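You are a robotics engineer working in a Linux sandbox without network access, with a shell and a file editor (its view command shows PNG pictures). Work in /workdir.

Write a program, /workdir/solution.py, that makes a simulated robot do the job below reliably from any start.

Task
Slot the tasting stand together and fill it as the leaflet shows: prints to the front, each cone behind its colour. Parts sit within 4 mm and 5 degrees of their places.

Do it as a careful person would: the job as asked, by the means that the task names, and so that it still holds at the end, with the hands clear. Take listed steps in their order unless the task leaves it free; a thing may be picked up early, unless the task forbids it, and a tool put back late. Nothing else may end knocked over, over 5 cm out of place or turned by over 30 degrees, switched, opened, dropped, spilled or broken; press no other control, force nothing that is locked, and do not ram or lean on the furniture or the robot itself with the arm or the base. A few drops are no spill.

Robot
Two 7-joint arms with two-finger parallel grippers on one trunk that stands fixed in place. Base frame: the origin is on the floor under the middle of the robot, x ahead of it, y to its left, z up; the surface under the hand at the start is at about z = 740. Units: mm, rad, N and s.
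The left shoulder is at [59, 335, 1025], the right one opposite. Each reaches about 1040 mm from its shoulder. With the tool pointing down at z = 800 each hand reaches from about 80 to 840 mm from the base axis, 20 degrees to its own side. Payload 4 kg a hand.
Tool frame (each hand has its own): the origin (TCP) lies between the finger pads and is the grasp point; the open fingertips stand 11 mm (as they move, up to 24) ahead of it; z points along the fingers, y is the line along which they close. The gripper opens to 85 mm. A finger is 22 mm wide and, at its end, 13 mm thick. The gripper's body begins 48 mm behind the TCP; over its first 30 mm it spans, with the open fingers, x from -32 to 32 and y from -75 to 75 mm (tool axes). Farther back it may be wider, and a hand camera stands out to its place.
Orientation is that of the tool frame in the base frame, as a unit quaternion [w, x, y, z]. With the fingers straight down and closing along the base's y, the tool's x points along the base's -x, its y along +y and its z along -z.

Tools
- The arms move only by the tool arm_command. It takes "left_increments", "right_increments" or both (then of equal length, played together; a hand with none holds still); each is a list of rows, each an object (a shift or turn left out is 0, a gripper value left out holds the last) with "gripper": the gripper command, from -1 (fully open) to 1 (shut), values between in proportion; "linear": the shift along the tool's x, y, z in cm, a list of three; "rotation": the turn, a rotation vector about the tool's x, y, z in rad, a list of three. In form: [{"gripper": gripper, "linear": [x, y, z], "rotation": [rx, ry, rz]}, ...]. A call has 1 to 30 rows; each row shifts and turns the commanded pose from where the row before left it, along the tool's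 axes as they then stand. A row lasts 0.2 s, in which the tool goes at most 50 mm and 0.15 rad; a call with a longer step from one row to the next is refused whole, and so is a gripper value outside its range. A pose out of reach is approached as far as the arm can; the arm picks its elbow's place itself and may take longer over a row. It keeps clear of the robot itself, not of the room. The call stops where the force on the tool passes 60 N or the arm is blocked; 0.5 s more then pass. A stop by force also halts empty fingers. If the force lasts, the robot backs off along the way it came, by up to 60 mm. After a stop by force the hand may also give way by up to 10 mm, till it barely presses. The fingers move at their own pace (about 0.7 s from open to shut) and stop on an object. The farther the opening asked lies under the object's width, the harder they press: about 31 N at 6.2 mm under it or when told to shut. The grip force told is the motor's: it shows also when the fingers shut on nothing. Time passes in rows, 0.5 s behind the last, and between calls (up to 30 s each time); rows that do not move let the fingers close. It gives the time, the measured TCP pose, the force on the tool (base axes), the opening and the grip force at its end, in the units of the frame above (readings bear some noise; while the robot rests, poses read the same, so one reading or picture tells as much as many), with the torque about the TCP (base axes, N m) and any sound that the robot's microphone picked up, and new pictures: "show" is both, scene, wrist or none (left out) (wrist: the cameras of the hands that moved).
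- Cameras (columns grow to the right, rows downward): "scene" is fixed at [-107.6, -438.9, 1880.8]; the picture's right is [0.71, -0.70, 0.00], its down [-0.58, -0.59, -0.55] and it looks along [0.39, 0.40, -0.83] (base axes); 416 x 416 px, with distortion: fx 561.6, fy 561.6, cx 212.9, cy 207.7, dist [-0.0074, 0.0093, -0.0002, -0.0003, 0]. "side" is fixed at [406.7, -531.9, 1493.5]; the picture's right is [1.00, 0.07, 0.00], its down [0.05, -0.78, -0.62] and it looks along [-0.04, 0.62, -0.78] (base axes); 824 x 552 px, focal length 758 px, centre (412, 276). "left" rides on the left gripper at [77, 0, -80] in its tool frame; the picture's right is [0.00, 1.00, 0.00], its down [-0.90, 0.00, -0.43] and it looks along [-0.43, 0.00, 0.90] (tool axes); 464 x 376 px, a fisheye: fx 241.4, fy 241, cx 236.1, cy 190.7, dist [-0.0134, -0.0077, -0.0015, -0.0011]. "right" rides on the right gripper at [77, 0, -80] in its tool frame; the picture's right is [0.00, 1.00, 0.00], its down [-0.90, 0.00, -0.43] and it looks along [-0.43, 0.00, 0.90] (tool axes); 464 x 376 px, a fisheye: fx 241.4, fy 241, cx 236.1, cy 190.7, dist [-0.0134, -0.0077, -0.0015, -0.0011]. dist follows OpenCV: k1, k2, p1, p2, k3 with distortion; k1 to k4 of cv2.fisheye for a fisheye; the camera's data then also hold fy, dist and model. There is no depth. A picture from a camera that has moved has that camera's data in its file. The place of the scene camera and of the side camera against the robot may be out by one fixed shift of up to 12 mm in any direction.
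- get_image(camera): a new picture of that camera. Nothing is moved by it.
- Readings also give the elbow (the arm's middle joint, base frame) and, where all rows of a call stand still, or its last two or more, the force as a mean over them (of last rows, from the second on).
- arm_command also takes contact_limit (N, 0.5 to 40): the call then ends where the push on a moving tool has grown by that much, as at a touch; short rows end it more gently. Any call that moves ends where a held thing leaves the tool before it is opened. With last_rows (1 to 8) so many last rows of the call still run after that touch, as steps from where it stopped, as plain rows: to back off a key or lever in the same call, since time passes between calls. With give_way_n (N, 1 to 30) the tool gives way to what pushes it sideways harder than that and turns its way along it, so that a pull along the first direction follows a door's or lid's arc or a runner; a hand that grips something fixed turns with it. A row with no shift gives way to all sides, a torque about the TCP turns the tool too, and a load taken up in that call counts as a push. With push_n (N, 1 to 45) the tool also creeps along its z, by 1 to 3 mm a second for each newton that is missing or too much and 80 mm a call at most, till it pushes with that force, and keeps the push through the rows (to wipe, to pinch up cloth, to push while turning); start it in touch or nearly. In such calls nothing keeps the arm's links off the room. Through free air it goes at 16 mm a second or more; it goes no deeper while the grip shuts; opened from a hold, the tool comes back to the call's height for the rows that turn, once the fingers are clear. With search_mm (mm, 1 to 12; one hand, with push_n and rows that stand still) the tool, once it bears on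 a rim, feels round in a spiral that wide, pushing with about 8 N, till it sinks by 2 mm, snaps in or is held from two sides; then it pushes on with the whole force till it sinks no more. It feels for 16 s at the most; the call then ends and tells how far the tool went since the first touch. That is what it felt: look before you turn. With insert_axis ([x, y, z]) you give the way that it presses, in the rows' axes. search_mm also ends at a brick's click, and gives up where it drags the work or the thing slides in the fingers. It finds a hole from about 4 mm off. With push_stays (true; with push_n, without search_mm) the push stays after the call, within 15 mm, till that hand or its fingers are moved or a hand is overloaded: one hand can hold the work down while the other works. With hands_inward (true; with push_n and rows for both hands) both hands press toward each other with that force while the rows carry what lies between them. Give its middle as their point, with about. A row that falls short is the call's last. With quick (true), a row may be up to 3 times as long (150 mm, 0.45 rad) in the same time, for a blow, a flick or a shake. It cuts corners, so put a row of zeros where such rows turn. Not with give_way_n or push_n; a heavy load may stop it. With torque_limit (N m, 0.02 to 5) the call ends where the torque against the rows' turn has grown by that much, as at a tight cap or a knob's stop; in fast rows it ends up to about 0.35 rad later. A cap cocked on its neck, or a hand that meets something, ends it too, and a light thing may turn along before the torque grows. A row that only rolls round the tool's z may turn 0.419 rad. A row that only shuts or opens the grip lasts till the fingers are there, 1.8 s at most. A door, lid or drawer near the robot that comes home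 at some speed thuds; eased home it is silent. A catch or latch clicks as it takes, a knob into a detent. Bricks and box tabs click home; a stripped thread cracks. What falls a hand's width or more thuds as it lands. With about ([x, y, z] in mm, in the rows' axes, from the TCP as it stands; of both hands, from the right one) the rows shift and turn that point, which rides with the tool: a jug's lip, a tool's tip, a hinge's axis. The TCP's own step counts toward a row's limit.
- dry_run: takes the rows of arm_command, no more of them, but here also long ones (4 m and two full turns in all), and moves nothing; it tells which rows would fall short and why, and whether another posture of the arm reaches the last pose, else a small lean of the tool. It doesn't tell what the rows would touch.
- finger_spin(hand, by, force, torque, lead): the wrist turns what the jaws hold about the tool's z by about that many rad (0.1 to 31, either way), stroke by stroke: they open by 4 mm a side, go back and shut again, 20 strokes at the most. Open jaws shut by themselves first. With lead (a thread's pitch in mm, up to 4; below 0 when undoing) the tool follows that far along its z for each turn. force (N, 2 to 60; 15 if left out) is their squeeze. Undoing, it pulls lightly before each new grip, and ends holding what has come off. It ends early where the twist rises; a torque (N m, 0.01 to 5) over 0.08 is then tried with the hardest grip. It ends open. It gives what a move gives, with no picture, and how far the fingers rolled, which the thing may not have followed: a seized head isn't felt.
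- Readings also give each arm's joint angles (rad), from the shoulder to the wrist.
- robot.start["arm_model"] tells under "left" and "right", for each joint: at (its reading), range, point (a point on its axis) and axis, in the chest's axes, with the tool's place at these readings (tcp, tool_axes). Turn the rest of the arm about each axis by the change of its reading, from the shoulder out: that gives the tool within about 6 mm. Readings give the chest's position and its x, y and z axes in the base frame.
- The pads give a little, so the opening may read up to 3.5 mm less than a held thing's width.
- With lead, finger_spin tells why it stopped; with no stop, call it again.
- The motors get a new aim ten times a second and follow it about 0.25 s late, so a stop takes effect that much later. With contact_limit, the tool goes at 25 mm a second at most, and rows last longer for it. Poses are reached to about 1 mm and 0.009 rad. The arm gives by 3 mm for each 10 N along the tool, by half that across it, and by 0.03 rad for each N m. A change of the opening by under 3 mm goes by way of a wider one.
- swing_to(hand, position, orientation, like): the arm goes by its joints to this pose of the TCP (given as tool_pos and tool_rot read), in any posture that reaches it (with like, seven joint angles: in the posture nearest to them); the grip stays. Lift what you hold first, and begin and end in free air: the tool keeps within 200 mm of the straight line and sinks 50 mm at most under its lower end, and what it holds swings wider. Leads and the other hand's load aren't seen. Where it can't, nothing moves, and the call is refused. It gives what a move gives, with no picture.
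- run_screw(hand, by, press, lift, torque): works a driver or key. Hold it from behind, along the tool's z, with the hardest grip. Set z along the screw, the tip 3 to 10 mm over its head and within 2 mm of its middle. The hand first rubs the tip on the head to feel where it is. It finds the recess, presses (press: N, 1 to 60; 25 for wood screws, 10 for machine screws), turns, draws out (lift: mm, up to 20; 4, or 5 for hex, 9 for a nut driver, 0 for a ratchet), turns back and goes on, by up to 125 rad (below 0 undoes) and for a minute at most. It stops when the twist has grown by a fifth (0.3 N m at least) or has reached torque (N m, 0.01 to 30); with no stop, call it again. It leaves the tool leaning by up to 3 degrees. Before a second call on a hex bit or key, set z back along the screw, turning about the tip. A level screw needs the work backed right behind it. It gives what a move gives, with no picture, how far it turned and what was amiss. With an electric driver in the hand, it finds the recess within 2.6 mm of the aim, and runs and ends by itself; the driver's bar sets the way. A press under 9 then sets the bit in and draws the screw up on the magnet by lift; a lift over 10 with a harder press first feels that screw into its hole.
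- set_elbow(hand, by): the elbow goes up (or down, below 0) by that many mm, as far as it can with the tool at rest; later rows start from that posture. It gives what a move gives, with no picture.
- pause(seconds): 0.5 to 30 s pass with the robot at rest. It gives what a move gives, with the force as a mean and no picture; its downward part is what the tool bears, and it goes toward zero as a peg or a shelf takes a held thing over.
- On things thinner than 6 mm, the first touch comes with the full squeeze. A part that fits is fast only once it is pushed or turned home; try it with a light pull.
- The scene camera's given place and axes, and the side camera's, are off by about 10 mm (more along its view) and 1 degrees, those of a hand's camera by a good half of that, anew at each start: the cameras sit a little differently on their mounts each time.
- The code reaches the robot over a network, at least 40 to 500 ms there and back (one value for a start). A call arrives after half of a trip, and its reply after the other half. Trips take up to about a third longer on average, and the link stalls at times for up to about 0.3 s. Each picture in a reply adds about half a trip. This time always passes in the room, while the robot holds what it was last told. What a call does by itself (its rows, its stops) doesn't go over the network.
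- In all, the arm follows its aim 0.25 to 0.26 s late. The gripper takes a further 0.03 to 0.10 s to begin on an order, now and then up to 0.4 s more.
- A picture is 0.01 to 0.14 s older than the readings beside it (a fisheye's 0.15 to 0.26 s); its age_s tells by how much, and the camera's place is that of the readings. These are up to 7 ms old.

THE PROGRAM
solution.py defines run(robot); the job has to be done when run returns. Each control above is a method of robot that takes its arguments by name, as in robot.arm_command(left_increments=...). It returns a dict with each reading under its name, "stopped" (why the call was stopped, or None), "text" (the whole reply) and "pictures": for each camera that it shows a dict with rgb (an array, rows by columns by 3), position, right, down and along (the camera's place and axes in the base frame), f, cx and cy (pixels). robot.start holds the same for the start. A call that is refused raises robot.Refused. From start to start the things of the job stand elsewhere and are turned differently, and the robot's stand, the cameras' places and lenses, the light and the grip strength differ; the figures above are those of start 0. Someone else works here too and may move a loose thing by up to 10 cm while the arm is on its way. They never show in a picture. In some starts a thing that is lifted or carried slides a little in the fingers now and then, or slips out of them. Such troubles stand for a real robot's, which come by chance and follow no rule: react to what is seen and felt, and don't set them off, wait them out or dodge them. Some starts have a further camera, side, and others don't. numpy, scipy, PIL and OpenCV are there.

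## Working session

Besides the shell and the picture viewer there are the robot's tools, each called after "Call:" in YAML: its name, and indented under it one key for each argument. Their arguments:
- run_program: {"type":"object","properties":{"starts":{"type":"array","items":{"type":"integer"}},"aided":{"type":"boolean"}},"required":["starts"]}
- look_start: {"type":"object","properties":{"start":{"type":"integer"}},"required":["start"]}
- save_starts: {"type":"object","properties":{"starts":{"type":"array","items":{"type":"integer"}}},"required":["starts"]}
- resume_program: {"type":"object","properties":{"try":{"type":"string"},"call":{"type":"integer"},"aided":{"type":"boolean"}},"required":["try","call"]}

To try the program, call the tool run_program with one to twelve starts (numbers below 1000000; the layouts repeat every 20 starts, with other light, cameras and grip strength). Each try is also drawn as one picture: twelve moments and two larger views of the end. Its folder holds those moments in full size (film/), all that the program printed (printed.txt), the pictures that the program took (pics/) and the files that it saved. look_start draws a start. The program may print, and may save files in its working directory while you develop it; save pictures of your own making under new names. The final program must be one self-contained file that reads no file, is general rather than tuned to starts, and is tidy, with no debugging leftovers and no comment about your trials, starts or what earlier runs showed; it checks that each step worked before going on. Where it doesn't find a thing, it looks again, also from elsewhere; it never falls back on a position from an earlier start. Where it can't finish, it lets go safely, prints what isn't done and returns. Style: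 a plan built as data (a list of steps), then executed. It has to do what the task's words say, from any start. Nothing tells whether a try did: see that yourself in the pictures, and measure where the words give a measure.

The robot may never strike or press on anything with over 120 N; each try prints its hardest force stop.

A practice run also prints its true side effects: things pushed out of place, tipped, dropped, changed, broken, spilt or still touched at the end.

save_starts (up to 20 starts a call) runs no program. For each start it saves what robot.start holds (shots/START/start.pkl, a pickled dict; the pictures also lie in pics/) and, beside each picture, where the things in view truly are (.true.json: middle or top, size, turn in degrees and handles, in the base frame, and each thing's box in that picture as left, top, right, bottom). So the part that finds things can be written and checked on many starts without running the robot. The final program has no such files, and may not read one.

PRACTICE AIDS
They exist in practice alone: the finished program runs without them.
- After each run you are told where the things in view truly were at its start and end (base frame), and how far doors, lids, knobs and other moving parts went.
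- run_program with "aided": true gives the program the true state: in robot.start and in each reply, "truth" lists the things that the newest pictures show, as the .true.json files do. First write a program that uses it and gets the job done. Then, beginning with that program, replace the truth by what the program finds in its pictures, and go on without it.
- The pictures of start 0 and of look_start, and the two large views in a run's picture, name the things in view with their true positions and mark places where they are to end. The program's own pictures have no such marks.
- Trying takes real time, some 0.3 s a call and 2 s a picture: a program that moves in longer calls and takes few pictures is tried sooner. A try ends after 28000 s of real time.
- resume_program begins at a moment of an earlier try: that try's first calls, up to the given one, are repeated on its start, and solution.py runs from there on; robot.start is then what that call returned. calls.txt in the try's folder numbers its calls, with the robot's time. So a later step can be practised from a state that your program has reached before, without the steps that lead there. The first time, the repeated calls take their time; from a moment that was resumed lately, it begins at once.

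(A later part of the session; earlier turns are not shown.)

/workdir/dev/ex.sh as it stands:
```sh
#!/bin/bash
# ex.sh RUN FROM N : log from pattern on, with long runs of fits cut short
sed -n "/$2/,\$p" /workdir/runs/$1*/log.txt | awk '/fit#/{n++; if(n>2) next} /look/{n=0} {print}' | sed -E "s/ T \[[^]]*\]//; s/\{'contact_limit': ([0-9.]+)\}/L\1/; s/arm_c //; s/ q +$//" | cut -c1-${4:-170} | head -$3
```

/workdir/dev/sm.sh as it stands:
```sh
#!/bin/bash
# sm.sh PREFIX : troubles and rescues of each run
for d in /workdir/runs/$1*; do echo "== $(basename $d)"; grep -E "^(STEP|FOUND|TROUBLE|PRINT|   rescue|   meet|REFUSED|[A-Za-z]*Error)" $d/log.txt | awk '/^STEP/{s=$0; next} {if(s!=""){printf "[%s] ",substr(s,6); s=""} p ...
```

Call:
run_program:
  starts: [40,41,42,43,44,45,46,47,48,49,50,51]

```text
start 40: the program ran to its end; ended at 969 s after 349 calls; force stops 0; side effects: none; picture: runs/022_start40/film.png
truly, at the start (base frame, mm): stand plinth middle [402.0, -10.0, 752.0], turned -92.0 degrees; side board middle [447.0, 304.0, 795.0], turned -75.0 degrees; side board middle [487.0, 315.0, 795.0], turned -75.0 degrees; label rail middle [406.0, 293.0, 771.0], turned -75.0 degrees; sign board middle [528.0, 326.0, 813.0], turned -75.0 degrees; cone shelf middle [261.0, 316.0, 757.0], turned -86.0 degrees; red sample cone middle [451.0, -218.0, 806.0], turned -83.0 degrees; yellow sample cone middle [300.0, -237.0, 806.0], turned -83.0 degrees; green sample cone middle [526.0, -209.0, 806.0], turned -83.0 degrees; blue sample cone middle [375.0, -228.0, 806.0], turned -83.0 degrees; toothpick pot middle [529.0, -5.0, 769.0], turned -116.0 degrees; board rest middle [467.0, 309.0, 752.0], turned -75.0 degrees; cone carrier middle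 [413.0, -223.0, 782.0], turned -83.0 degrees; leaflet middle [697.0, -15.0, 873.0], turned -92.0 degrees; shelf rest middle [261.0, 316.0, 747.0], turned -86.0 degrees; cover knob middle [506.0, 500.0, 753.0], turned 90.0 degrees
truly, at the end (base frame, mm): stand plinth middle [402.0, -9.0, 752.0], turned -92.0 degrees; side board middle [417.0, -125.0, 798.0], turned -1.0 degrees; side board middle [424.0, 105.0, 798.0], turned -1.0 degrees; label rail middle [370.0, -9.0, 824.0], turned -91.0 degrees; sign board middle [470.0, -11.0, 866.0], turned -92.0 degrees; cone shelf middle [421.0, -10.0, 842.0], turned -92.0 degrees; red sample cone middle [423.0, 69.0, 826.0], turned -46.0 degrees; yellow sample cone middle [422.0, 16.0, 826.0], turned 44.0 degrees; green sample cone middle [420.0, -37.0, 826.0], turned 13.0 degrees; blue sample cone middle [419.0, -90.0, 826.0], turned -1.0 degrees; toothpick pot middle [335.0, -78.0, 777.0], turned 47.0 degrees; press arm middle [466.0, -595.0, 827.0], turned -90.0 degrees; pink snack pot middle [280.0, 610.0, 765.0], turned -88.0 degrees; cloth cover middle [466.0, -610.0, 798.0], turned -90.0 degrees; red snack pot middle [280.0, 722.0, 765.0], turned -87.0 degrees; thumb nut middle [466.0, -726.0, 803.0], turned -90.0 degrees
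The stand is built and filled.

start 41: the program ran to its end; ended at 1046 s after 354 calls; force stops 0; side effects: none; picture: runs/022_start41/film.png
truly, at the start (base frame, mm): stand plinth middle [550.0, -31.0, 752.0], turned -84.0 degrees; side board middle [539.0, 325.0, 795.0], turned -83.0 degrees; side board middle [581.0, 330.0, 795.0], turned -83.0 degrees; label rail middle [497.0, 320.0, 771.0], turned -83.0 degrees; sign board middle [622.0, 335.0, 813.0], turned -83.0 degrees; cone shelf middle [377.0, 233.0, 757.0], turned -102.0 degrees; red sample cone middle [544.0, -280.0, 806.0], turned -96.0 degrees; yellow sample cone middle [392.0, -264.0, 806.0], turned -96.0 degrees; green sample cone middle [619.0, -287.0, 806.0], turned -96.0 degrees; blue sample cone middle [468.0, -272.0, 806.0], turned -96.0 degrees; toothpick pot middle [404.0, -19.0, 769.0], turned 77.0 degrees; shelf rest middle [377.0, 233.0, 747.0], turned -102.0 degrees; board rest middle [560.0, 328.0, 752.0], turned -83.0 degrees; cone carrier middle [506.0, -276.0, 782.0], turned -96.0 degrees; leaflet middle [791.0, 2.0, 873.0], turned -90.0 degrees; seed jar middle [421.0, 500.0, 763.0], turned -90.0 degrees
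truly, at the end (base frame, mm): stand plinth middle [550.0, -31.0, 752.0], turned -84.0 degrees; side board middle [581.0, -143.0, 798.0], turned 6.0 degrees; side board middle [556.0, 86.0, 798.0], turned -174.0 degrees; label rail middle [519.0, -34.0, 824.0], turned -84.0 degrees; sign board middle [618.0, -23.0, 866.0], turned -84.0 degrees; cone shelf middle [568.0, -28.0, 842.0], turned 96.0 degrees; red sample cone middle [559.0, 51.0, 826.0], turned -83.0 degrees; yellow sample cone middle [565.0, -1.0, 825.0], turned 29.0 degrees; green sample cone middle [571.0, -54.0, 826.0], turned -78.0 degrees; blue sample cone middle [576.0, -107.0, 826.0], turned -53.0 degrees; toothpick pot middle [493.0, -107.0, 777.0], turned 144.0 degrees; pink snack pot middle [380.0, 610.0, 765.0], turned -88.0 degrees; red snack pot middle [380.0, 723.0, 765.0], turned -87.0 degrees; red scrap tray middle [389.0, -725.0, 751.0], turned -90.0 degrees; seed jar middle [421.0, 500.0, 763.0], turned -90.0 degrees; press arm middle [566.0, -595.0, 827.0], turned -90.0 degrees
The stand is built and filled.

start 42: the program ran to its end; ended at 896 s after 336 calls; force stops 0; side effects: none; picture: runs/022_start42/film.png
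truly, at the start (base frame, mm): stand plinth middle [403.0, -38.0, 752.0], turned -88.0 degrees; side board middle [416.0, 313.0, 795.0], turned -101.0 degrees; side board middle [458.0, 305.0, 795.0], turned -101.0 degrees; label rail middle [375.0, 320.0, 771.0], turned -101.0 degrees; sign board middle [499.0, 297.0, 813.0], turned -101.0 degrees; cone shelf middle [256.0, 296.0, 757.0], turned -89.0 degrees; red sample cone middle [439.0, -255.0, 806.0], turned -94.0 degrees; yellow sample cone middle [288.0, -244.0, 806.0], turned -94.0 degrees; green sample cone middle [515.0, -261.0, 806.0], turned -94.0 degrees; blue sample cone middle [364.0, -250.0, 806.0], turned -94.0 degrees; toothpick pot middle [274.0, -112.0, 769.0], turned 26.0 degrees; cone carrier middle [402.0, -253.0, 782.0], turned -94.0 degrees; board rest middle [437.0, 309.0, 752.0], turned -101.0 degrees; leaflet middle [679.0, -125.0, 873.0], turned -86.0 degrees; shelf rest middle [256.0, 296.0, 747.0], turned -89.0 degrees; cover knob middle [506.0, 500.0, 753.0], turned 90.0 degrees
truly, at the end (base frame, mm): stand plinth middle [403.0, -39.0, 752.0], turned -88.0 degrees; side board middle [425.0, -153.0, 798.0], turned 2.0 degrees; side board middle [417.0, 77.0, 798.0], turned -178.0 degrees; label rail middle [371.0, -40.0, 824.0], turned -88.0 degrees; sign board middle [471.0, -36.0, 866.0], turned -88.0 degrees; cone shelf middle [421.0, -38.0, 842.0], turned -88.0 degrees; red sample cone middle [418.0, 42.0, 826.0], turned -88.0 degrees; yellow sample cone middle [420.0, -11.0, 826.0], turned 32.0 degrees; green sample cone middle [422.0, -64.0, 826.0], turned -88.0 degrees; blue sample cone middle [424.0, -118.0, 826.0], turned -13.0 degrees; toothpick pot middle [340.0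, -111.0, 777.0], turned 119.0 degrees; press arm middle [466.0, -595.0, 827.0], turned -90.0 degrees; pink snack pot middle [280.0, 610.0, 765.0], turned -88.0 degrees; cloth cover middle [466.0, -610.0, 798.0], turned -90.0 degrees; red snack pot middle [280.0, 723.0, 765.0], turned -87.0 degrees; teal snack pot middle [393.0, 610.0, 765.0], turned -94.0 degrees
The stand is built and filled.

start 43: the program ran to its end; ended at 827 s after 338 calls; force stops 0; side effects: none; picture: runs/022_start43/film.png
truly, at the start (base frame, mm): stand plinth middle [580.0, -62.0, 752.0], turned -86.0 degrees; side board middle [571.0, 259.0, 795.0], turned -83.0 degrees; side board middle [612.0, 265.0, 795.0], turned -83.0 degrees; label rail middle [529.0, 254.0, 771.0], turned -83.0 degrees; sign board middle [654.0, 270.0, 813.0], turned -83.0 degrees; cone shelf middle [429.0, 227.0, 757.0], turned -87.0 degrees; red sample cone middle [596.0, -308.0, 806.0], turned -98.0 degrees; yellow sample cone middle [446.0, -288.0, 806.0], turned -98.0 degrees; green sample cone middle [672.0, -318.0, 806.0], turned -98.0 degrees; blue sample cone middle [521.0, -298.0, 806.0], turned -98.0 degrees; toothpick pot middle [391.0, -54.0, 769.0], turned -167.0 degrees; shelf rest middle [429.0, 227.0, 747.0], turned -87.0 degrees; board rest middle [592.0, 262.0, 752.0], turned -83.0 degrees; cone carrier middle [559.0, -303.0, 782.0], turned -98.0 degrees; seed jar middle [471.0, 450.0, 763.0], turned -90.0 degrees; jar lid middle [571.0, 450.0, 746.0], turned 90.0 degrees
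truly, at the end (base frame, mm): stand plinth middle [580.0, -62.0, 752.0], turned -86.0 degrees; side board middle [606.0, -176.0, 798.0], turned -176.0 degrees; side board middle [590.0, 54.0, 798.0], turned 4.0 degrees; label rail middle [548.0, -65.0, 824.0], turned -86.0 degrees; sign board middle [649.0, -57.0, 866.0], turned -86.0 degrees; cone shelf middle [598.0, -61.0, 842.0], turned -86.0 degrees; red sample cone middle [592.0, 19.0, 826.0], turned -86.0 degrees; yellow sample cone middle [596.0, -35.0, 826.0], turned -86.0 degrees; green sample cone middle [600.0, -87.0, 826.0], turned -146.0 degrees; blue sample cone middle [604.0, -140.0, 826.0], turned -100.0 degrees; toothpick pot middle [520.0, -137.0, 777.0], turned -103.0 degrees; red snack pot middle [430.0, 673.0, 765.0], turned -87.0 degrees; pink snack pot middle [430.0, 560.0, 765.0], turned -88.0 degrees; blue snack pot middle [430.0, 784.0, 765.0], turned -94.0 degrees; burnt heating bar middle [436.0, -495.0, 756.0], turned -90.0 degrees; red scrap tray middle [439.0, -775.0, 751.0], turned -90.0 degrees
The stand is built and filled.

start 44: the program ran to its end; ended at 872 s after 338 calls; force stops 0; side effects: none; picture: runs/022_start44/film.png
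truly, at the start (base frame, mm): stand plinth middle [502.0, -74.0, 752.0], turned -98.0 degrees; side board middle [482.0, 262.0, 795.0], turned -92.0 degrees; side board middle [524.0, 261.0, 795.0], turned -92.0 degrees; label rail middle [440.0, 263.0, 771.0], turned -92.0 degrees; sign board middle [566.0, 259.0, 813.0], turned -92.0 degrees; cone shelf middle [321.0, 263.0, 757.0], turned -81.0 degrees; red sample cone middle [467.0, -315.0, 806.0], turned -93.0 degrees; yellow sample cone middle [316.0, -308.0, 806.0], turned -93.0 degrees; green sample cone middle [543.0, -318.0, 806.0], turned -93.0 degrees; blue sample cone middle [392.0, -312.0, 806.0], turned -93.0 degrees; toothpick pot middle [323.0, -132.0, 769.0], turned 104.0 degrees; board rest middle [503.0, 261.0, 752.0], turned -92.0 degrees; cone carrier middle [430.0, -313.0, 782.0], turned -93.0 degrees; shelf rest middle [321.0, 263.0, 747.0], turned -81.0 degrees; leaflet middle [742.0, -43.0, 873.0], turned -88.0 degrees; cover knob middle [556.0, 450.0, 753.0], turned 90.0 degrees
truly, at the end (base frame, mm): stand plinth middle [502.0, -74.0, 752.0], turned -98.0 degrees; side board middle [505.0, -191.0, 798.0], turned -8.0 degrees; side board middle [536.0, 37.0, 798.0], turned 172.0 degrees; label rail middle [471.0, -70.0, 824.0], turned -98.0 degrees; sign board middle [570.0, -84.0, 866.0], turned -98.0 degrees; cone shelf middle [521.0, -76.0, 842.0], turned -98.0 degrees; red sample cone middle [531.0, 2.0, 826.0], turned -53.0 degrees; yellow sample cone middle [524.0, -50.0, 826.0], turned 38.0 degrees; green sample cone middle [517.0, -103.0, 826.0], turned 23.0 degrees; blue sample cone middle [510.0, -156.0, 826.0], turned 38.0 degrees; toothpick pot middle [427.0, -135.0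, 777.0], turned -69.0 degrees; red snack pot middle [330.0, 673.0, 765.0], turned -87.0 degrees; pink snack pot middle [330.0, 560.0, 765.0], turned -88.0 degrees; press arm middle [516.0, -645.0, 827.0], turned -90.0 degrees; blue snack pot middle [330.0, 784.0, 765.0], turned -94.0 degrees; burnt heating bar middle [336.0, -495.0, 756.0], turned -90.0 degrees
The stand is built and filled.

start 45: the program ran to its end; ended at 932 s after 348 calls; force stops 0; side effects: none; picture: runs/022_start45/film.png
truly, at the start (base frame, mm): stand plinth middle [580.0, -11.0, 752.0], turned -88.0 degrees; side board middle [516.0, 288.0, 795.0], turned -82.0 degrees; side board middle [557.0, 294.0, 795.0], turned -82.0 degrees; label rail middle [474.0, 282.0, 771.0], turned -82.0 degrees; sign board middle [599.0, 300.0, 813.0], turned -82.0 degrees; cone shelf middle [370.0, 212.0, 757.0], turned -101.0 degrees; red sample cone middle [568.0, -278.0, 806.0], turned -96.0 degrees; yellow sample cone middle [417.0, -263.0, 806.0], turned -96.0 degrees; green sample cone middle [644.0, -285.0, 806.0], turned -96.0 degrees; blue sample cone middle [492.0, -270.0, 806.0], turned -96.0 degrees; toothpick pot middle [432.0, -51.0, 769.0], turned 36.0 degrees; board rest middle [537.0, 291.0, 752.0], turned -82.0 degrees; cone carrier middle [530.0, -274.0, 782.0], turned -96.0 degrees; shelf rest middle [370.0, 212.0, 747.0], turned -101.0 degrees; seed jar middle [421.0, 500.0, 763.0], turned -90.0 degrees; burnt heating bar middle [386.0, -445.0, 756.0], turned -90.0 degrees
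truly, at the end (base frame, mm): stand plinth middle [579.0, -11.0, 752.0], turned -87.0 degrees; side board middle [604.0, -125.0, 798.0], turned -177.0 degrees; side board middle [592.0, 105.0, 798.0], turned -177.0 degrees; label rail middle [548.0, -13.0, 824.0], turned -87.0 degrees; sign board middle [648.0, -8.0, 866.0], turned -87.0 degrees; cone shelf middle [598.0, -10.0, 842.0], turned -87.0 degrees; red sample cone middle [593.0, 72.0, 826.0], turned -69.0 degrees; yellow sample cone middle [597.0, 17.0, 826.0], turned 62.0 degrees; green sample cone middle [599.0, -36.0, 826.0], turned -87.0 degrees; blue sample cone middle [602.0, -89.0, 826.0], turned -102.0 degrees; toothpick pot middle [518.0, -84.0, 777.0], turned -171.0 degrees; pink snack pot middle [380.0, 610.0, 765.0], turned -88.0 degrees; red scrap tray middle [389.0, -725.0, 751.0], turned -90.0 degrees; press arm middle [566.0, -595.0, 827.0], turned -90.0 degrees; seed jar middle [421.0, 500.0, 763.0], turned -90.0 degrees; teal snack pot middle [493.0, 610.0, 765.0], turned -94.0 degrees
The stand is built and filled.

start 46: the program ran to its end; ended at 937 s after 347 calls; force stops 0; side effects: none; picture: runs/022_start46/film.png
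truly, at the start (base frame, mm): stand plinth middle [405.0, 36.0, 752.0], turned -96.0 degrees; side board middle [449.0, 365.0, 795.0], turned -79.0 degrees; side board middle [490.0, 373.0, 795.0], turned -79.0 degrees; label rail middle [408.0, 357.0, 771.0], turned -79.0 degrees; sign board middle [532.0, 381.0, 813.0], turned -79.0 degrees; cone shelf middle [302.0, 333.0, 757.0], turned -81.0 degrees; red sample cone middle [448.0, -192.0, 806.0], turned -91.0 degrees; yellow sample cone middle [296.0, -190.0, 806.0], turned -91.0 degrees; green sample cone middle [524.0, -193.0, 806.0], turned -91.0 degrees; blue sample cone middle [372.0, -191.0, 806.0], turned -91.0 degrees; toothpick pot middle [354.0, -287.0, 769.0], turned -110.0 degrees; cone carrier middle [410.0, -192.0, 782.0], turned -91.0 degrees; leaflet middle [685.0, -51.0, 873.0], turned -88.0 degrees; board rest middle [470.0, 369.0, 752.0], turned -79.0 degrees; shelf rest middle [302.0, 333.0, 747.0], turned -81.0 degrees; burnt heating bar middle [286.0, -395.0, 756.0], turned -90.0 degrees
truly, at the end (base frame, mm): stand plinth middle [405.0, 37.0, 752.0], turned -95.0 degrees; side board middle [413.0, -80.0, 798.0], turned 175.0 degrees; side board middle [434.0, 149.0, 798.0], turned 175.0 degrees; label rail middle [374.0, 40.0, 824.0], turned -95.0 degrees; sign board middle [473.0, 30.0, 866.0], turned -95.0 degrees; cone shelf middle [424.0, 35.0, 842.0], turned -95.0 degrees; red sample cone middle [431.0, 114.0, 826.0], turned -50.0 degrees; yellow sample cone middle [426.0, 62.0, 826.0], turned 99.0 degrees; green sample cone middle [421.0, 9.0, 826.0], turned 10.0 degrees; blue sample cone middle [417.0, -44.0, 826.0], turned -20.0 degrees; toothpick pot middle [332.0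, -26.0, 777.0], turned 108.0 degrees; press arm middle [466.0, -545.0, 827.0], turned -90.0 degrees; pink snack pot middle [280.0, 660.0, 765.0], turned -88.0 degrees; seed jar middle [321.0, 550.0, 763.0], turned -90.0 degrees; teal snack pot middle [393.0, 659.0, 765.0], turned -94.0 degrees; red scrap tray middle [289.0, -675.0, 751.0], turned -90.0 degrees
The stand is built and filled.

start 47: the program ran to its end; ended at 869 s after 322 calls; force stops 0; side effects: none; picture: runs/022_start47/film.png
truly, at the start (base frame, mm): stand plinth middle [516.0, 12.0, 752.0], turned -92.0 degrees; side board middle [503.0, 362.0, 795.0], turned -98.0 degrees; side board middle [545.0, 356.0, 795.0], turned -98.0 degrees; label rail middle [462.0, 368.0, 771.0], turned -98.0 degrees; sign board middle [586.0, 350.0, 813.0], turned -98.0 degrees; cone shelf middle [315.0, 297.0, 757.0], turned -99.0 degrees; red sample cone middle [460.0, -223.0, 806.0], turned -85.0 degrees; yellow sample cone middle [309.0, -236.0, 806.0], turned -85.0 degrees; green sample cone middle [536.0, -216.0, 806.0], turned -85.0 degrees; blue sample cone middle [385.0, -230.0, 806.0], turned -85.0 degrees; toothpick pot middle [307.0, -3.0, 769.0], turned -169.0 degrees; cone carrier middle [423.0, -226.0, 782.0], turned -85.0 degrees; board rest middle [524.0, 359.0, 752.0], turned -98.0 degrees; shelf rest middle [315.0, 297.0, 747.0], turned -99.0 degrees; burnt heating bar middle [336.0, -395.0, 756.0], turned -90.0 degrees; card rest middle [336.0, -395.0, 746.0], turned -90.0 degrees
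truly, at the end (base frame, mm): stand plinth middle [517.0, 11.0, 752.0], turned -92.0 degrees; side board middle [532.0, -104.0, 798.0], turned 178.0 degrees; side board middle [539.0, 126.0, 798.0], turned -2.0 degrees; label rail middle [485.0, 12.0, 824.0], turned -92.0 degrees; sign board middle [585.0, 9.0, 866.0], turned -92.0 degrees; cone shelf middle [535.0, 11.0, 842.0], turned -92.0 degrees; red sample cone middle [537.0, 91.0, 826.0], turned -47.0 degrees; yellow sample cone middle [536.0, 38.0, 826.0], turned 43.0 degrees; green sample cone middle [534.0, -15.0, 826.0], turned 14.0 degrees; blue sample cone middle [533.0, -68.0, 826.0], turned 43.0 degrees; toothpick pot middle [449.0, -56.0, 777.0], turned -141.0 degrees; pink snack pot middle [330.0, 660.0, 765.0], turned -88.0 degrees; red scrap tray middle [339.0, -675.0, 751.0], turned -90.0 degrees; seed jar middle [371.0, 550.0, 763.0], turned -90.0 degrees; press arm middle [516.0, -545.0, 827.0], turned -90.0 degrees; red snack pot middle [330.0, 773.0, 765.0], turned -87.0 degrees
The stand is built and filled.

start 48: the program ran to its end; ended at 1650 s after 586 calls; force stops 0; side effects: none; picture: runs/022_start48/film.png
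truly, at the start (base frame, mm): stand plinth middle [401.0, -36.0, 752.0], turned -90.0 degrees; side board middle [452.0, 291.0, 795.0], turned -75.0 degrees; side board middle [493.0, 302.0, 795.0], turned -75.0 degrees; label rail middle [412.0, 280.0, 771.0], turned -75.0 degrees; sign board middle [533.0, 313.0, 813.0], turned -75.0 degrees; cone shelf middle [275.0, 291.0, 757.0], turned -80.0 degrees; red sample cone middle [439.0, -235.0, 806.0], turned -90.0 degrees; yellow sample cone middle [287.0, -235.0, 806.0], turned -90.0 degrees; green sample cone middle [515.0, -235.0, 806.0], turned -90.0 degrees; blue sample cone middle [363.0, -235.0, 806.0], turned -90.0 degrees; toothpick pot middle [453.0, -327.0, 769.0], turned -130.0 degrees; cone carrier middle [401.0, -235.0, 782.0], turned -90.0 degrees; board rest middle [473.0, 297.0, 752.0], turned -75.0 degrees; leaflet middle [695.0, -20.0, 873.0], turned -90.0 degrees; burnt heating bar middle [286.0, -445.0, 756.0], turned -90.0 degrees; card rest middle [286.0, -445.0, 746.0], turned -90.0 degrees
truly, at the end (base frame, mm): stand plinth middle [401.0, -36.0, 752.0], turned -90.0 degrees; side board middle [419.0, -151.0, 798.0], turned 180.0 degrees; side board middle [420.0, 79.0, 798.0], turned 0.0 degrees; label rail middle [369.0, -36.0, 824.0], turned -90.0 degrees; sign board middle [469.0, -36.0, 866.0], turned -90.0 degrees; cone shelf middle [420.0, -36.0, 842.0], turned -90.0 degrees; red sample cone middle [419.0, 44.0, 826.0], turned -46.0 degrees; yellow sample cone middle [421.0, -8.0, 826.0], turned 30.0 degrees; green sample cone middle [419.0, -63.0, 826.0], turned 14.0 degrees; blue sample cone middle [419.0, -115.0, 826.0], turned -15.0 degrees; toothpick pot middle [336.0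, -106.0, 777.0], turned -34.0 degrees; press arm middle [466.0, -595.0, 827.0], turned -90.0 degrees; pink snack pot middle [280.0, 610.0, 765.0], turned -88.0 degrees; cloth cover middle [466.0, -610.0, 798.0], turned -90.0 degrees; red snack pot middle [280.0, 723.0, 765.0], turned -87.0 degrees; teal snack pot middle [393.0, 610.0, 765.0], turned -94.0 degrees
The stand is built and filled.

start 49: the program ran to its end; ended at 918 s after 361 calls; force stops 0; side effects: none; picture: runs/022_start49/film.png
truly, at the start (base frame, mm): stand plinth middle [477.0, 5.0, 752.0], turned -15.0 degrees; side board middle [506.0, 279.0, 795.0], turned -80.0 degrees; side board middle [547.0, 286.0, 795.0], turned -80.0 degrees; label rail middle [465.0, 271.0, 771.0], turned -80.0 degrees; sign board middle [589.0, 293.0, 813.0], turned -80.0 degrees; cone shelf middle [314.0, 298.0, 757.0], turned -83.0 degrees; red sample cone middle [464.0, -211.0, 806.0], turned -98.0 degrees; yellow sample cone middle [313.0, -191.0, 806.0], turned -98.0 degrees; green sample cone middle [539.0, -221.0, 806.0], turned -98.0 degrees; blue sample cone middle [389.0, -201.0, 806.0], turned -98.0 degrees; toothpick pot middle [432.0, -358.0, 769.0], turned 11.0 degrees; cone carrier middle [426.0, -206.0, 782.0], turned -98.0 degrees; board rest middle [527.0, 282.0, 752.0], turned -80.0 degrees; shelf rest middle [314.0, 298.0, 747.0], turned -83.0 degrees; burnt heating bar middle [336.0, -445.0, 756.0], turned -90.0 degrees; card rest middle [336.0, -445.0, 746.0], turned -90.0 degrees
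truly, at the end (base frame, mm): stand plinth middle [476.0, 5.0, 752.0], turned -15.0 degrees; side board middle [592.0, -7.0, 798.0], turned -105.0 degrees; side board middle [371.0, 53.0, 798.0], turned 75.0 degrees; label rail middle [468.0, -25.0, 824.0], turned -15.0 degrees; sign board middle [494.0, 71.0, 866.0], turned -15.0 degrees; cone shelf middle [481.0, 23.0, 842.0], turned -15.0 degrees; red sample cone middle [403.0, 42.0, 826.0], turned -14.0 degrees; yellow sample cone middle [455.0, 30.0, 826.0], turned -16.0 degrees; green sample cone middle [506.0, 15.0, 826.0], turned -15.0 degrees; blue sample cone middle [557.0, 2.0, 826.0], turned -30.0 degrees; toothpick pot middle [527.0, -76.0, 777.0], turned 175.0 degrees; pink snack pot middle [330.0, 610.0, 765.0], turned -88.0 degrees; press arm middle [516.0, -595.0, 827.0], turned -90.0 degrees; red scrap tray middle [339.0, -725.0, 751.0], turned -90.0 degrees; seed jar middle [371.0, 500.0, 763.0], turned -90.0 degrees; teal snack pot middle [443.0, 610.0, 765.0], turned -94.0 degrees
The stand is built and filled.

start 50: the program ran to its end; ended at 898 s after 360 calls; force stops 0; side effects: none; picture: runs/022_start50/film.png
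truly, at the start (base frame, mm): stand plinth middle [524.0, -116.0, 752.0], turned -88.0 degrees; side board middle [478.0, 198.0, 795.0], turned -104.0 degrees; side board middle [519.0, 187.0, 795.0], turned -104.0 degrees; label rail middle [437.0, 208.0, 771.0], turned -104.0 degrees; sign board middle [560.0, 177.0, 813.0], turned -104.0 degrees; cone shelf middle [322.0, 119.0, 757.0], turned -96.0 degrees; red sample cone middle [485.0, -361.0, 806.0], turned -83.0 degrees; yellow sample cone middle [334.0, -379.0, 806.0], turned -83.0 degrees; green sample cone middle [561.0, -353.0, 806.0], turned -83.0 degrees; blue sample cone middle [410.0, -370.0, 806.0], turned -83.0 degrees; toothpick pot middle [349.0, -165.0, 769.0], turned 141.0 degrees; board rest middle [499.0, 192.0, 752.0], turned -104.0 degrees; shelf rest middle [322.0, 119.0, 747.0], turned -96.0 degrees; cone carrier middle [447.0, -366.0, 782.0], turned -83.0 degrees; thumb nut middle [516.0, -594.0, 803.0], turned -90.0 degrees; leaflet middle [744.0, -107.0, 873.0], turned -92.0 degrees
truly, at the end (base frame, mm): stand plinth middle [524.0, -116.0, 752.0], turned -88.0 degrees; side board middle [546.0, -230.0, 798.0], turned -178.0 degrees; side board middle [539.0, 0.0, 798.0], turned -178.0 degrees; label rail middle [492.0, -117.0, 824.0], turned -88.0 degrees; sign board middle [592.0, -114.0, 866.0], turned -88.0 degrees; cone shelf middle [542.0, -115.0, 842.0], turned -88.0 degrees; red sample cone middle [540.0, -35.0, 826.0], turned 47.0 degrees; yellow sample cone middle [542.0, -89.0, 826.0], turned 93.0 degrees; green sample cone middle [543.0, -141.0, 826.0], turned 47.0 degrees; blue sample cone middle [544.0, -195.0, 826.0], turned 47.0 degrees; toothpick pot middle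 [460.0, -188.0, 777.0], turned -8.0 degrees; red snack pot middle [330.0, 623.0, 765.0], turned -87.0 degrees; blue snack pot middle [330.0, 734.0, 765.0], turned -94.0 degrees; burnt heating bar middle [336.0, -545.0, 756.0], turned -90.0 degrees; press arm middle [516.0, -695.0, 827.0], turned -90.0 degrees; pink snack pot middle [330.0, 510.0, 765.0], turned -88.0 degrees
The stand is built and filled.

start 51: the program ran to its end; ended at 957 s after 366 calls; force stops 0; side effects: none; picture: runs/022_start51/film.png
truly, at the start (base frame, mm): stand plinth middle [414.0, -80.0, 752.0], turned 146.0 degrees; side board middle [437.0, 246.0, 795.0], turned -100.0 degrees; side board middle [478.0, 239.0, 795.0], turned -100.0 degrees; label rail middle [395.0, 253.0, 771.0], turned -100.0 degrees; sign board middle [520.0, 232.0, 813.0], turned -100.0 degrees; cone shelf middle [271.0, 249.0, 757.0], turned -86.0 degrees; red sample cone middle [439.0, -285.0, 806.0], turned -90.0 degrees; yellow sample cone middle [287.0, -285.0, 806.0], turned -90.0 degrees; green sample cone middle [515.0, -285.0, 806.0], turned -90.0 degrees; blue sample cone middle [363.0, -285.0, 806.0], turned -90.0 degrees; toothpick pot middle [399.0, -414.0, 769.0], turned -33.0 degrees; cone carrier middle [401.0, -285.0, 782.0], turned -90.0 degrees; board rest middle [458.0, 243.0, 752.0], turned -100.0 degrees; leaflet middle [695.0, -70.0, 873.0], turned -90.0 degrees; press arm middle [466.0, -645.0, 827.0], turned -90.0 degrees; burnt heating bar middle [286.0, -495.0, 756.0], turned -90.0 degrees
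truly, at the end (base frame, mm): stand plinth middle [415.0, -79.0, 752.0], turned 146.0 degrees; side board middle [500.0, -159.0, 798.0], turned 56.0 degrees; side board middle [309.0, -30.0, 798.0], turned -124.0 degrees; label rail middle [432.0, -54.0, 824.0], turned 146.0 degrees; sign board middle [377.0, -136.0, 866.0], turned 146.0 degrees; cone shelf middle [405.0, -95.0, 842.0], turned 146.0 degrees; red sample cone middle [471.0, -140.0, 826.0], turned 11.0 degrees; yellow sample cone middle [427.0, -110.0, 826.0], turned -79.0 degrees; green sample cone middle [382.0, -80.0, 826.0], turned 86.0 degrees; blue sample cone middle [339.0, -51.0, 826.0], turned 42.0 degrees; toothpick pot middle [394.0, 14.0, 777.0], turned 112.0 degrees; press arm middle [466.0, -645.0, 827.0], turned -90.0 degrees; red snack pot middle [280.0, 673.0, 765.0], turned -87.0 degrees; cloth cover middle [466.0, -660.0, 798.0], turned -90.0 degrees; pink snack pot middle [280.0, 560.0, 765.0], turned -88.0 degrees; teal snack pot middle [393.0, 560.0, 765.0], turned -94.0 degrees
The stand is built and filled.
```

```bash
cd /workdir; dev/sm.sh 022 140; ls runs/022_start48
```

```text
== 022_start40

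[inspect] F [335.39 -78.65 777.19] [-0.01 0.03 1. ] | PRINT The stand is built and filled.
== 022_start41

[inspect] F [492.89 -106.65 776.71] [-0.01 0.01 1. ] | PRINT The stand is built and filled.
== 022_start42

[inspect] PRINT The stand is built and filled.
== 022_start43

[inspect] PRINT The stand is built and filled.
== 022_start44

[inspect] PRINT The stand is built and filled.
== 022_start45

[inspect] PRINT The stand is built and filled.
== 022_start46

[inspect] PRINT The stand is built and filled.
== 022_start47

[inspect] PRINT The stand is built and filled.
== 022_start48

[toothpick pot] Trouble("the toothpick pot doesn't go in") | Trouble("the toothpick pot doesn't go in") | F [458.66 -328.37 769.63] [-0. 0. 1.]
[inspect] F [337.03 -106.15 776.85] [0. -0. 1.] | PRINT The stand is built and filled.
== 022_start49

[inspect] PRINT The stand is built and filled.
== 022_start50

[red cone] Blocked('the right hand met something')
[inspect] PRINT The stand is built and filled.
== 022_start51

[inspect] PRINT The stand is built and filled.
calls.txt
film
film.png
fits.pkl
log.txt
pics
printed.txt
solution.py
views
```

```bash
cd /workdir; dev/ex.sh 022_start48 "STEP toothpick" 75 170; echo; grep -n -B12 -A6 "TROUBLE" runs/022_start50/log.txt | cut -c1-220
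```

```text
STEP toothpick pot
   choice right 5.4 [-0.26  0.   -0.97] 56
#313 889s r 2  [419.8, -116.8, 940.5] F [1.1, -0.1, 0.5] w 39.8 0.1
#314 893s r 15  [454.6, -324.7, 919.9] F [-0.1, 0.0, -0.9] w 39.8 0.1 q [0.2, 0.4, 0.0, 1.9, 0.3, 1.0, -1.9] 
#315 895s r 2  [454.6, -324.6, 920.0] F [-0.1, -0.2, 0.8] w 39.8 0.0
look 86 right [455.2 -325.3 919.9|-90.0 t15.0]
  fit#327 toothpick pot [86] [453.3 -326.7 740.2|90.0 t0.1] d [ 2.2  0.3 -0.  -0.1  0.   0. ] 0.74/68
  fit#328 toothpick pot [86] [457.6 -327.2 740.3|90.0 t0.1] d [ 1.7  5.   0.  -0.   0.1 -0. ] 0.40/68
#316 900s r 12 L6 [451.9, -320.7, 844.5] F [0.1, 0.3, 0.1] w 39.8 0.1 q [0.2, 0.5, 0.0, 2.0, 0.3, 0.8, -2.0] 
#317 901s r 2  [452.0, -320.6, 844.7] F [0.1, -0.6, -0.1] w 39.8 0.0
look 87 right [452.1 -321.2 844.5|-90.1 t14.7]
  fit#334 toothpick pot [87] [452.8 -327.1 740.1|90.0 t0.3] d [-0.4  0.6 -0.1  0.2 -0.1  0. ] 0.74/68
  fit#335 toothpick pot [87] [462.8 -325.7 740.2|90.0 t0.1] d [ 1.  -0.4 -0.  -0.   0.  -0. ] 0.38/68
#318 903s r 3 L6 [452.1, -322.4, 843.3] F [-0.2, -0.2, 0.4] w 39.8 0.0
#319 905s r 5 L6 [452.4, -322.3, 825.0] F [0.1, -0.1, -0.7] w 39.8 0.0
#320 909s r 15 L5 [453.1, -322.2, 785.5] F [0.7, -0.4, -0.1] w 39.8 0.1 q [0.3, 0.6, 0.1, 2.0, 0.4, 0.6, -2.1] 
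#321 912s r 6  [452.7, -322.3, 787.1] F [-0.1, 0.1, 0.4] w 27.3 33.9
#322 914s r 10 L12 [453.2, -322.0, 817.3] F [0.1, 0.2, 1.3] w 27.3 33.4 q [0.3, 0.6, 0.1, 2.0, 0.3, 0.7, -2.1] 
#323 920s r 23  [330.5, -105.1, 837.2] F [0.3, 0.0, -0.2] w 27.3 33.2 q [0.7, 0.4, -0.2, 2.3, 0.8, 0.4, -1.6] 
#324 922s l 5  [369.7, 29.3, 992.8] F [-0.8, 0.2, -0.1] w 85.4 0.1
#325 924s r 2  [330.6, -105.2, 837.1] F [0.2, 0.4, -0.9] w 27.3 33.6
look 88 right [330.9 -105.7 837.3|-0.0 t15.4]
#326 925s l 2  [369.8, 29.2, 992.8] F [0.0, 0.1, 0.1] w 85.4 0.0
look 89 left [370.2 29.5 992.3|75.2 t25.4]
  fit#341 plinth [88, 89] [401.5 -35.8 740.0|-90.1 t0.0] d [-1.2  0.3 -0.   0.  -0.  -0.2] 0.72/46 0.81/79
  fit#342 toothpick pot [88, 89] [335.6 -105.8 789.9|-179.9 t0.8] d [-0.1  0.4 -0.6 -0.4 -0.1  0. ] 0.70/50 0.78/37
   off [ 0.05  0.17 22.42 -0.77  0.    0.24]
#327 930s r 5 L6 [330.6, -105.0, 815.0] F [-0.6, -0.2, -0.2] w 27.3 33.9
#328 931s r 2  [330.7, -105.0, 815.1] F [-0.6, -0.2, 0.2] w 27.3 34.0
look 90 right [331.1 -105.1 814.8|-0.3 t15.6]
#329 933s l 2  [369.9, 29.3, 992.8] F [0.7, 0.9, -0.5] w 85.4 0.1
look 91 left [370.3 29.6 992.3|75.2 t25.4]
  fit#361 plinth [90, 91] [401.5 -35.7 740.0|-90.1 t0.0] d [-0.1  0.  -0.   0.  -0.   0. ] 0.73/33 0.80/66
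  fit#362 toothpick pot [90, 91] [335.2 -106.0 767.6|179.6 t0.7] d [ 0.6  0.   0.2  0.1 -0.8 -0. ] 0.60/45 0.74/35
   off [ 0.41  0.53  0.14  0.29 -0.59 -0.26]
#330 936s r 3 L6 [330.7, -105.1, 815.1] F [-0.5, -0.2, 0.3] w 27.3 34.3
#331 938s r 3 L6 [330.7, -105.1, 815.0] F [0.1, -0.2, -0.2] w 27.3 34.2
#332 939s r 3 L6 [330.7, -105.1, 815.0] F [0.5, -0.5, -0.4] w 27.3 33.6
#333 941s r 3 L6 [330.7, -105.1, 815.0] F [0.7, -0.1, -0.1] w 27.3 33.6
#334 942s r 3 L6 [331.2, -104.4, 815.3] F [-0.7, -0.3, -0.8] w 27.3 33.7
#335 944s r 18 L5 [331.1, -104.3, 810.7] F [-0.7, 0.2, 0.7] w 27.3 33.5 q [0.8, 0.5, -0.1, 2.3, 1.0, 0.3, -1.8] stopped in row 5 (right hand): touch
   short 15.3 [-0.19 -0.44]
#336 946s r 4  [331.5, -103.4, 815.9] F [-0.3, -1.0, 0.6] w 27.3 33.9
#337 947s r 2  [331.4, -103.5, 815.8] F [0.8, -1.2, -0.9] w 27.3 34.0
look 92 right [331.7 -104.0 815.4|0.2 t15.9]
#338 949s l 2  [369.9, 29.3, 992.8] F [0.0, -0.2, 0.1] w 85.4 0.1
look 93 left [370.3 29.6 992.3|75.2 t25.4]
  fit#381 plinth [92, 93] [401.5 -35.7 740.0|-90.1 t0.0] d [ 0.  0. -0.  0. -0.  0.] 0.75/32 0.83/65
  fit#382 toothpick pot [92, 93] [335.9 -105.1 768.2|-179.9 t0.7] d [ 0.2  0.5 -0.   0.4 -0.2  0. ] 0.57/49 0.79/34
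   off [-0.21 -0.46  0.7   0.43 -0.52  0.21]
#339 953s r 3 L6 [330.3, -104.9, 815.2] F [1.1, 1.3, 0.0] w 27.3 33.6
#340 954s r 3 L6 [331.1, -104.5, 815.3] F [-0.2, 0.7, -0.9] w 27.3 33.5
#341 956s r 3 L6 [331.2, -104.4, 815.4] F [0.7, 0.4, 0.4] w 27.3 33.2
#342 957s r 3 L6 [330.6, -103.6, 815.2] F [-0.2, -1.3, 0.5] w 27.3 33.5
#343 959s r 3 L6 [331.2, -104.5, 814.0] F [0.5, 0.4, -0.3] w 27.3 33.7
#344 960s r 17 L5 [330.0, -104.9, 809.5] F [-0.3, -0.5, 0.2] w 27.3 34.0 q [0.8, 0.5, -0.0, 2.3, 1.0, 0.3, -1.8] stopped in row 5 (right hand): touch
   short 13.9 [0.81 0.76]
#345 962s r 5  [331.1, -104.9, 816.1] F [-0.5, -0.2, -0.2] w 27.3 33.2
#346 964s r 2  [331.0, -105.0, 816.1] F [0.3, -0.1, -0.5] w 27.3 33.9
look 94 right [331.3 -105.2 815.7|-0.4 t16.3]
#347 965s l 2  [369.9, 29.3, 992.8] F [0.5, 0.0, 0.0] w 85.4 0.0
look 95 left [370.3 29.5 992.3|75.2 t25.4]
  fit#401 plinth [94, 95] [401.5 -35.7 740.0|-90.1 t0.0] d [ 0.1 -0.1 -0.   0.  -0.  -0.1] 0.75/36 0.79/68
  fit#402 toothpick pot [94, 95] [335.3 -106.3 767.8|179.7 t0.7] d [ 0.6  0.3 -0.8  0.4 -0.4  0. ] 0.51/51 0.97/35
   off [ 0.34 -0.22  0.28  0.44 -0.5  -0.14]
#348 969s r 3 L6 [330.3, -105.0, 815.3] F [0.2, -0.3, 0.2] w 27.3 33.6
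#349 970s r 3 L6 [330.9, -106.0, 815.4] F [0.2, 0.4, -0.6] w 27.3 33.4
#350 972s r 3 L6 [331.8, -105.5, 816.1] F [0.5, 0.0, 0.1] w 27.3 33.8
#351 973s r 3 L6 [330.1, -104.8, 816.2] F [-0.1, -0.7, -0.6] w 27.3 34.1
#352 975s r 3 L6 [330.5, -105.9, 815.2] F [0.3, 0.8, -0.2] w 27.3 33.9
#353 977s r 18 L5 [331.2, -106.2, 810.3] F [0.6, -0.3, 0.0] w 27.3 34.4 q [0.9, 0.4, -0.0, 2.4, 1.0, 0.3, -1.9] stopped in row 6 (right hand): touch
   short 14.0 [-0.36  0.52]
#354 978s r 4  [330.9, -106.3, 815.9] F [-0.7, 0.0, 0.4] w 27.3 34.3
#355 980s r 2  [330.9, -106.4, 815.8] F [0.1, -0.5, -0.5] w 27.3 34.0
look 96 right [331.4 -106.6 815.6|0.0 t16.9]

468-  fit#157 red cone [56, 57] [541.9 -28.0 840.0|-178.2 t6.8] d [-1.5  2.8  2.   1.5  1.5  0. ] 0.23/71 0.47/49
469-  fit#158 red cone [56, 57] [534.4 -28.0 839.4|-177.8 t8.6] d [-3.9  2.7  1.4  0.9  2.2 -0. ] 0.20/71 0.39/49
470-  fit#159 red cone [56, 57] [552.0 -26.7 838.3|-178.7 t11.3] d [-1.5  2.1 -0.8  2.3  2.5 -0. ] 0.48/69 0.33/54
471-   off [-0.66 -0.05 -0.3  -0.07  0.05  0.13]
472-#202 542s arm_c r 3 {'contact_limit': 6} [538.1, -35.9, 942.5] F [0.5, 0.4, -0.4] T [0.01, 0.0, -0.01] w 45.0 29.0 q  
473-#203 544s arm_c r 3 {'contact_limit': 6} [538.8, -37.2, 942.9] F [-1.3, -0.2, 0.2] T [0.0, 0.04, -0.04] w 45.0 28.2 q  
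474-#204 545s arm_c r 3 {'contact_limit': 6} [538.4, -35.7, 941.4] F [-0.2, -0.2, -0.5] T [-0.04, -0.03, -0.01] w 45.0 28.8 q  
475-#205 546s arm_c r 3 {'contact_limit': 6} [539.3, -36.2, 942.6] F [1.0, -0.1, -0.2] T [-0.02, 0.04, 0.0] w 45.0 28.6 q  
476-   early 0.0
477-#206 549s arm_c r 10 {'contact_limit': 6} [537.8, -36.7, 881.7] F [-0.2, -0.4, 0.2] T [-0.01, 0.0, -0.01] w 45.0 28.7 q [0.3, 0.8, -0.5, 1.3, 0.4, 1.1, -0.8] 
478-#207 550s arm_c r 3 {'contact_limit': 6} [539.3, -36.4, 881.9] F [0.3, -1.4, 0.0] T [-0.01, 0.01, -0.02] w 45.0 28.8 q  
479-#208 552s arm_c r 4 {'contact_limit': 6} [538.6, -36.2, 870.7] F [-0.3, 0.4, -0.5] T [-0.02, -0.01, 0.04] w 45.0 28.6 q  stopped in row 4 (right hand): touch
480:TROUBLE Blocked('the right hand met something')
481-#209 554s arm_c r 10  [539.1, -36.0, 964.5] F [0.3, -0.2, 0.3] T [0.0, -0.04, -0.01] w 45.0 28.9 q [0.3, 0.7, -0.5, 1.2, 0.3, 1.3, -0.7] 
482-#210 556s arm_c l 3  [540.2, 96.3, 1000.9] F [0.4, 0.4, 0.0] T [0.0, 0.03, -0.01] w 85.2 0.1 q  
483-#211 557s arm_c r 2  [539.1, -35.9, 964.5] F [0.8, -0.5, -0.4] T [-0.02, -0.04, 0.0] w 45.0 28.9 q  
484-look 58 right [539.3 -35.9 964.6|1.7 t0.5]
485-#212 558s arm_c l 2  [540.2, 96.3, 1001.1] F [-0.1, 0.2, -0.1] T [-0.02, -0.01, -0.01] w 85.2 0.0 q  
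486-look 59 left [540.4 96.8 1000.4|90.0 t39.8]
```

```bash
cd /workdir; sed -n '/STEP toothpick/,$p' runs/022_start48/log.txt | grep -E "short|choice|TROUBLE|SEATED|touch" | sed -E "s/\{'contact_limit': ([0-9.]+)\}/L\1/; s/arm_c //" | cut -c1-175
```

```text
   choice right 5.4 [-0.26  0.   -0.97] 56
#335 944s r 18 L5 [331.1, -104.3, 810.7] F [-0.7, 0.2, 0.7] T [-0.02, 0.05, 0.02] w 27.3 33.5 q [0.8, 0.5, -0.1, 2.3, 1.0, 0.3, -1.8] stopped in row 5 (right hand): touch
   short 15.3 [-0.19 -0.44]
#344 960s r 17 L5 [330.0, -104.9, 809.5] F [-0.3, -0.5, 0.2] T [-0.04, -0.02, -0.01] w 27.3 34.0 q [0.8, 0.5, -0.0, 2.3, 1.0, 0.3, -1.8] stopped in row 5 (right hand): touch
   short 13.9 [0.81 0.76]
#353 977s r 18 L5 [331.2, -106.2, 810.3] F [0.6, -0.3, 0.0] T [0.0, 0.0, -0.01] w 27.3 34.4 q [0.9, 0.4, -0.0, 2.4, 1.0, 0.3, -1.9] stopped in row 6 (right hand): touch
   short 14.0 [-0.36  0.52]
#369 1006s r 19 L5 [331.3, -105.1, 810.7] F [-0.7, 0.1, -0.1] T [0.01, 0.0, -0.01] w 27.3 34.0 q [0.8, 0.4, -0.0, 2.4, 1.0, 0.2, -1.8] stopped in row 7 (right hand): touch
   short 14.2 [-0.3  1.6]
#375 1018s r 18 L5 [330.5, -105.4, 810.3] F [0.2, 0.6, 0.8] T [0.0, 0.0, -0.01] w 27.3 34.3 q [0.8, 0.4, -0.0, 2.4, 1.0, 0.2, -1.8] stopped in row 6 (right hand): touch
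   short 13.1 [-0.08  0.66]
#380 1028s r 18 L5 [332.3, -104.7, 810.9] F [-0.3, 0.2, 0.0] T [0.01, -0.04, -0.04] w 27.3 34.3 q [0.9, 0.4, 0.0, 2.4, 1.0, 0.2, -1.9] stopped in row 7 (right hand): touch
   short 13.3 [-0.05  0.13]
#389 1045s r 18 L5 [329.5, -106.4, 810.1] F [-0.1, -0.3, -0.2] T [-0.01, -0.01, 0.04] w 27.3 34.1 q [0.9, 0.4, 0.0, 2.4, 1.0, 0.2, -1.9] stopped in row 6 (right hand): touch
   short 12.9 [0.67 0.63]
#394 1055s r 18 L5 [332.8, -104.7, 811.1] F [0.1, -0.2, 1.1] T [0.06, -0.03, 0.0] w 27.3 33.4 q [0.8, 0.4, -0.0, 2.4, 1.0, 0.2, -1.8] stopped in row 6 (right hand): touch
   short 13.3 [-0.29  0.98]
#405 1076s r 18 L5 [330.5, -103.1, 810.8] F [-0.4, 0.5, 0.9] T [0.0, 0.01, 0.0] w 27.3 33.7 q [0.8, 0.4, -0.1, 2.4, 1.0, 0.2, -1.8] stopped in row 6 (right hand): touch
   short 13.2 [-0.02 -0.63]
#410 1087s r 19 L5 [332.3, -105.4, 810.8] F [-0.3, -1.3, 0.5] T [-0.01, -0.01, 0.0] w 27.3 34.2 q [0.8, 0.4, -0.0, 2.4, 1.0, 0.2, -1.8] stopped in row 6 (right hand): touch
   short 12.8 [ 0.04 -0.18]
TROUBLE Trouble("the toothpick pot doesn't go in")
#424 1116s r 18 L5 [331.2, -105.2, 810.8] F [-0.6, 0.2, 0.3] T [-0.04, 0.03, 0.0] w 27.3 33.8 q [0.8, 0.4, -0.0, 2.4, 1.0, 0.2, -1.8] stopped in row 6 (right hand): touch
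   short 12.3 [0.32 0.24]
#428 1125s r 18 L5 [330.5, -105.3, 810.6] F [-0.1, 0.2, 0.7] T [0.01, 0.01, -0.02] w 27.3 33.6 q [0.8, 0.4, -0.0, 2.4, 1.0, 0.2, -1.8] stopped in row 8 (right hand): touch
   short 12.3 [0.93 0.36]
#437 1142s r 18 L5 [331.3, -106.2, 810.6] F [-0.5, -0.3, 0.8] T [-0.01, 0.0, -0.02] w 27.3 34.0 q [0.7, 0.4, -0.1, 2.4, 0.9, 0.2, -1.7] stopped in row 7 (right hand): touch
   short 12.1 [0.12 0.39]
#446 1159s r 18 L5 [331.3, -104.6, 811.0] F [-1.0, -0.4, 0.6] T [0.01, -0.02, 0.02] w 27.3 33.8 q [0.8, 0.4, -0.1, 2.4, 0.9, 0.2, -1.7] stopped in row 8 (right hand): touch
   short 12.9 [0.1  0.72]
#452 1172s r 18 L5 [329.2, -105.3, 810.4] F [-0.9, -0.6, 1.1] T [0.04, 0.04, 0.01] w 27.3 33.5 q [0.7, 0.4, -0.1, 2.4, 0.9, 0.2, -1.7] stopped in row 8 (right hand): touch
   short 12.4 [ 1.28 -0.08]
#463 1194s r 18 L5 [332.3, -104.9, 810.9] F [-0.6, 0.0, 0.8] T [-0.01, 0.01, 0.01] w 27.3 33.4 q [0.8, 0.4, -0.0, 2.4, 0.9, 0.2, -1.7] stopped in row 8 (right hand): touch
   short 12.1 [ 0.36 -0.31]
#471 1210s r 18 L5 [330.6, -105.7, 810.4] F [-0.1, -0.5, 0.8] T [0.0, -0.06, 0.05] w 27.3 33.6 q [0.8, 0.4, 0.0, 2.4, 1.0, 0.1, -1.7] stopped in row 8 (right hand): touch
   short 11.5 [-0.35 -0.09]
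#484 1235s r 18 L5 [332.0, -104.6, 810.9] F [-0.4, -0.4, 0.8] T [-0.03, 0.01, 0.02] w 27.3 33.9 q [0.7, 0.4, -0.0, 2.4, 0.9, 0.2, -1.7] stopped in row 7 (right hand): touch
   short 12.3 [1.03 0.32]
#492 1251s r 18 L5 [330.9, -103.1, 811.0] F [-0.8, 0.5, 1.5] T [0.0, -0.02, 0.01] w 27.3 33.6 q [0.8, 0.4, -0.0, 2.4, 0.9, 0.2, -1.7] stopped in row 8 (right hand): touch
   short 11.7 [-0.12 -0.94]
#504 1275s r 18 L5 [332.0, -106.0, 810.7] F [0.6, -0.3, -0.2] T [-0.01, 0.03, 0.03] w 27.3 33.8 q [0.8, 0.4, 0.0, 2.4, 0.9, 0.1, -1.7] stopped in row 6 (right hand): touch
   short 12.0 [ 0.26 -0.25]
TROUBLE Trouble("the toothpick pot doesn't go in")
   choice right 5.4 [-0.26  0.   -0.97] 56
#559 1496s r 18 L5 [331.7, -105.3, 797.7] F [0.0, -1.1, -0.5] T [-0.03, 0.04, -0.01] w 27.7 34.0 q [1.1, 0.5, 0.4, 2.4, 0.3, 0.1, -1.2] stopped in row 16 (right hand): touch
   short -1.1 [0.73 0.86]
   SEATED toothpick pot True [ 0.2   0.16 -1.82  0.44 -0.   -0.  ]
#567 1521s r 30  [268.7, -28.0, 1138.6] F [-0.5, -0.6, -0.2] T [-0.01, 0.0, 0.02] w 84.8 0.0 q [1.7, 0.2, 0.1, 1.8, 0.9, 1.6, -2.0] right hand out of reach, approached as far 
   SEATED front side board True [ 0.15  1.15 -0.57  0.48  0.31 -0.18]
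   SEATED rear side board True [ 0.92 -0.3  -0.17 -0.07  0.24 -0.  ]
   SEATED label rail True [-0.21 -0.64  0.5  -1.42  0.16 -0.31]
   SEATED cone shelf True [-0.74  0.27  0.6   0.73  0.24 -0.23]
   SEATED sign board True [ 0.57  0.14  0.34  0.27  0.31 -0.1 ]
   SEATED red cone True [-0.33  0.83  0.99 -0.82 -0.58  0.  ]
   SEATED green cone True [-0.53 -0.03  1.87 -0.28 -0.09 -0.  ]
   SEATED yellow cone True [-0.36 -0.03  2.33  0.4  -0.27 -0.  ]
   SEATED blue cone True [-0.47  0.3   0.81  0.36  0.47 -0.  ]
   SEATED toothpick pot True [-0.51  0.82  3.24 -0.84 -0.1  -0.  ]
   SEATED toothpick pot True [-0.17  0.55  1.55 -0.21  0.24 -0.  ]
```

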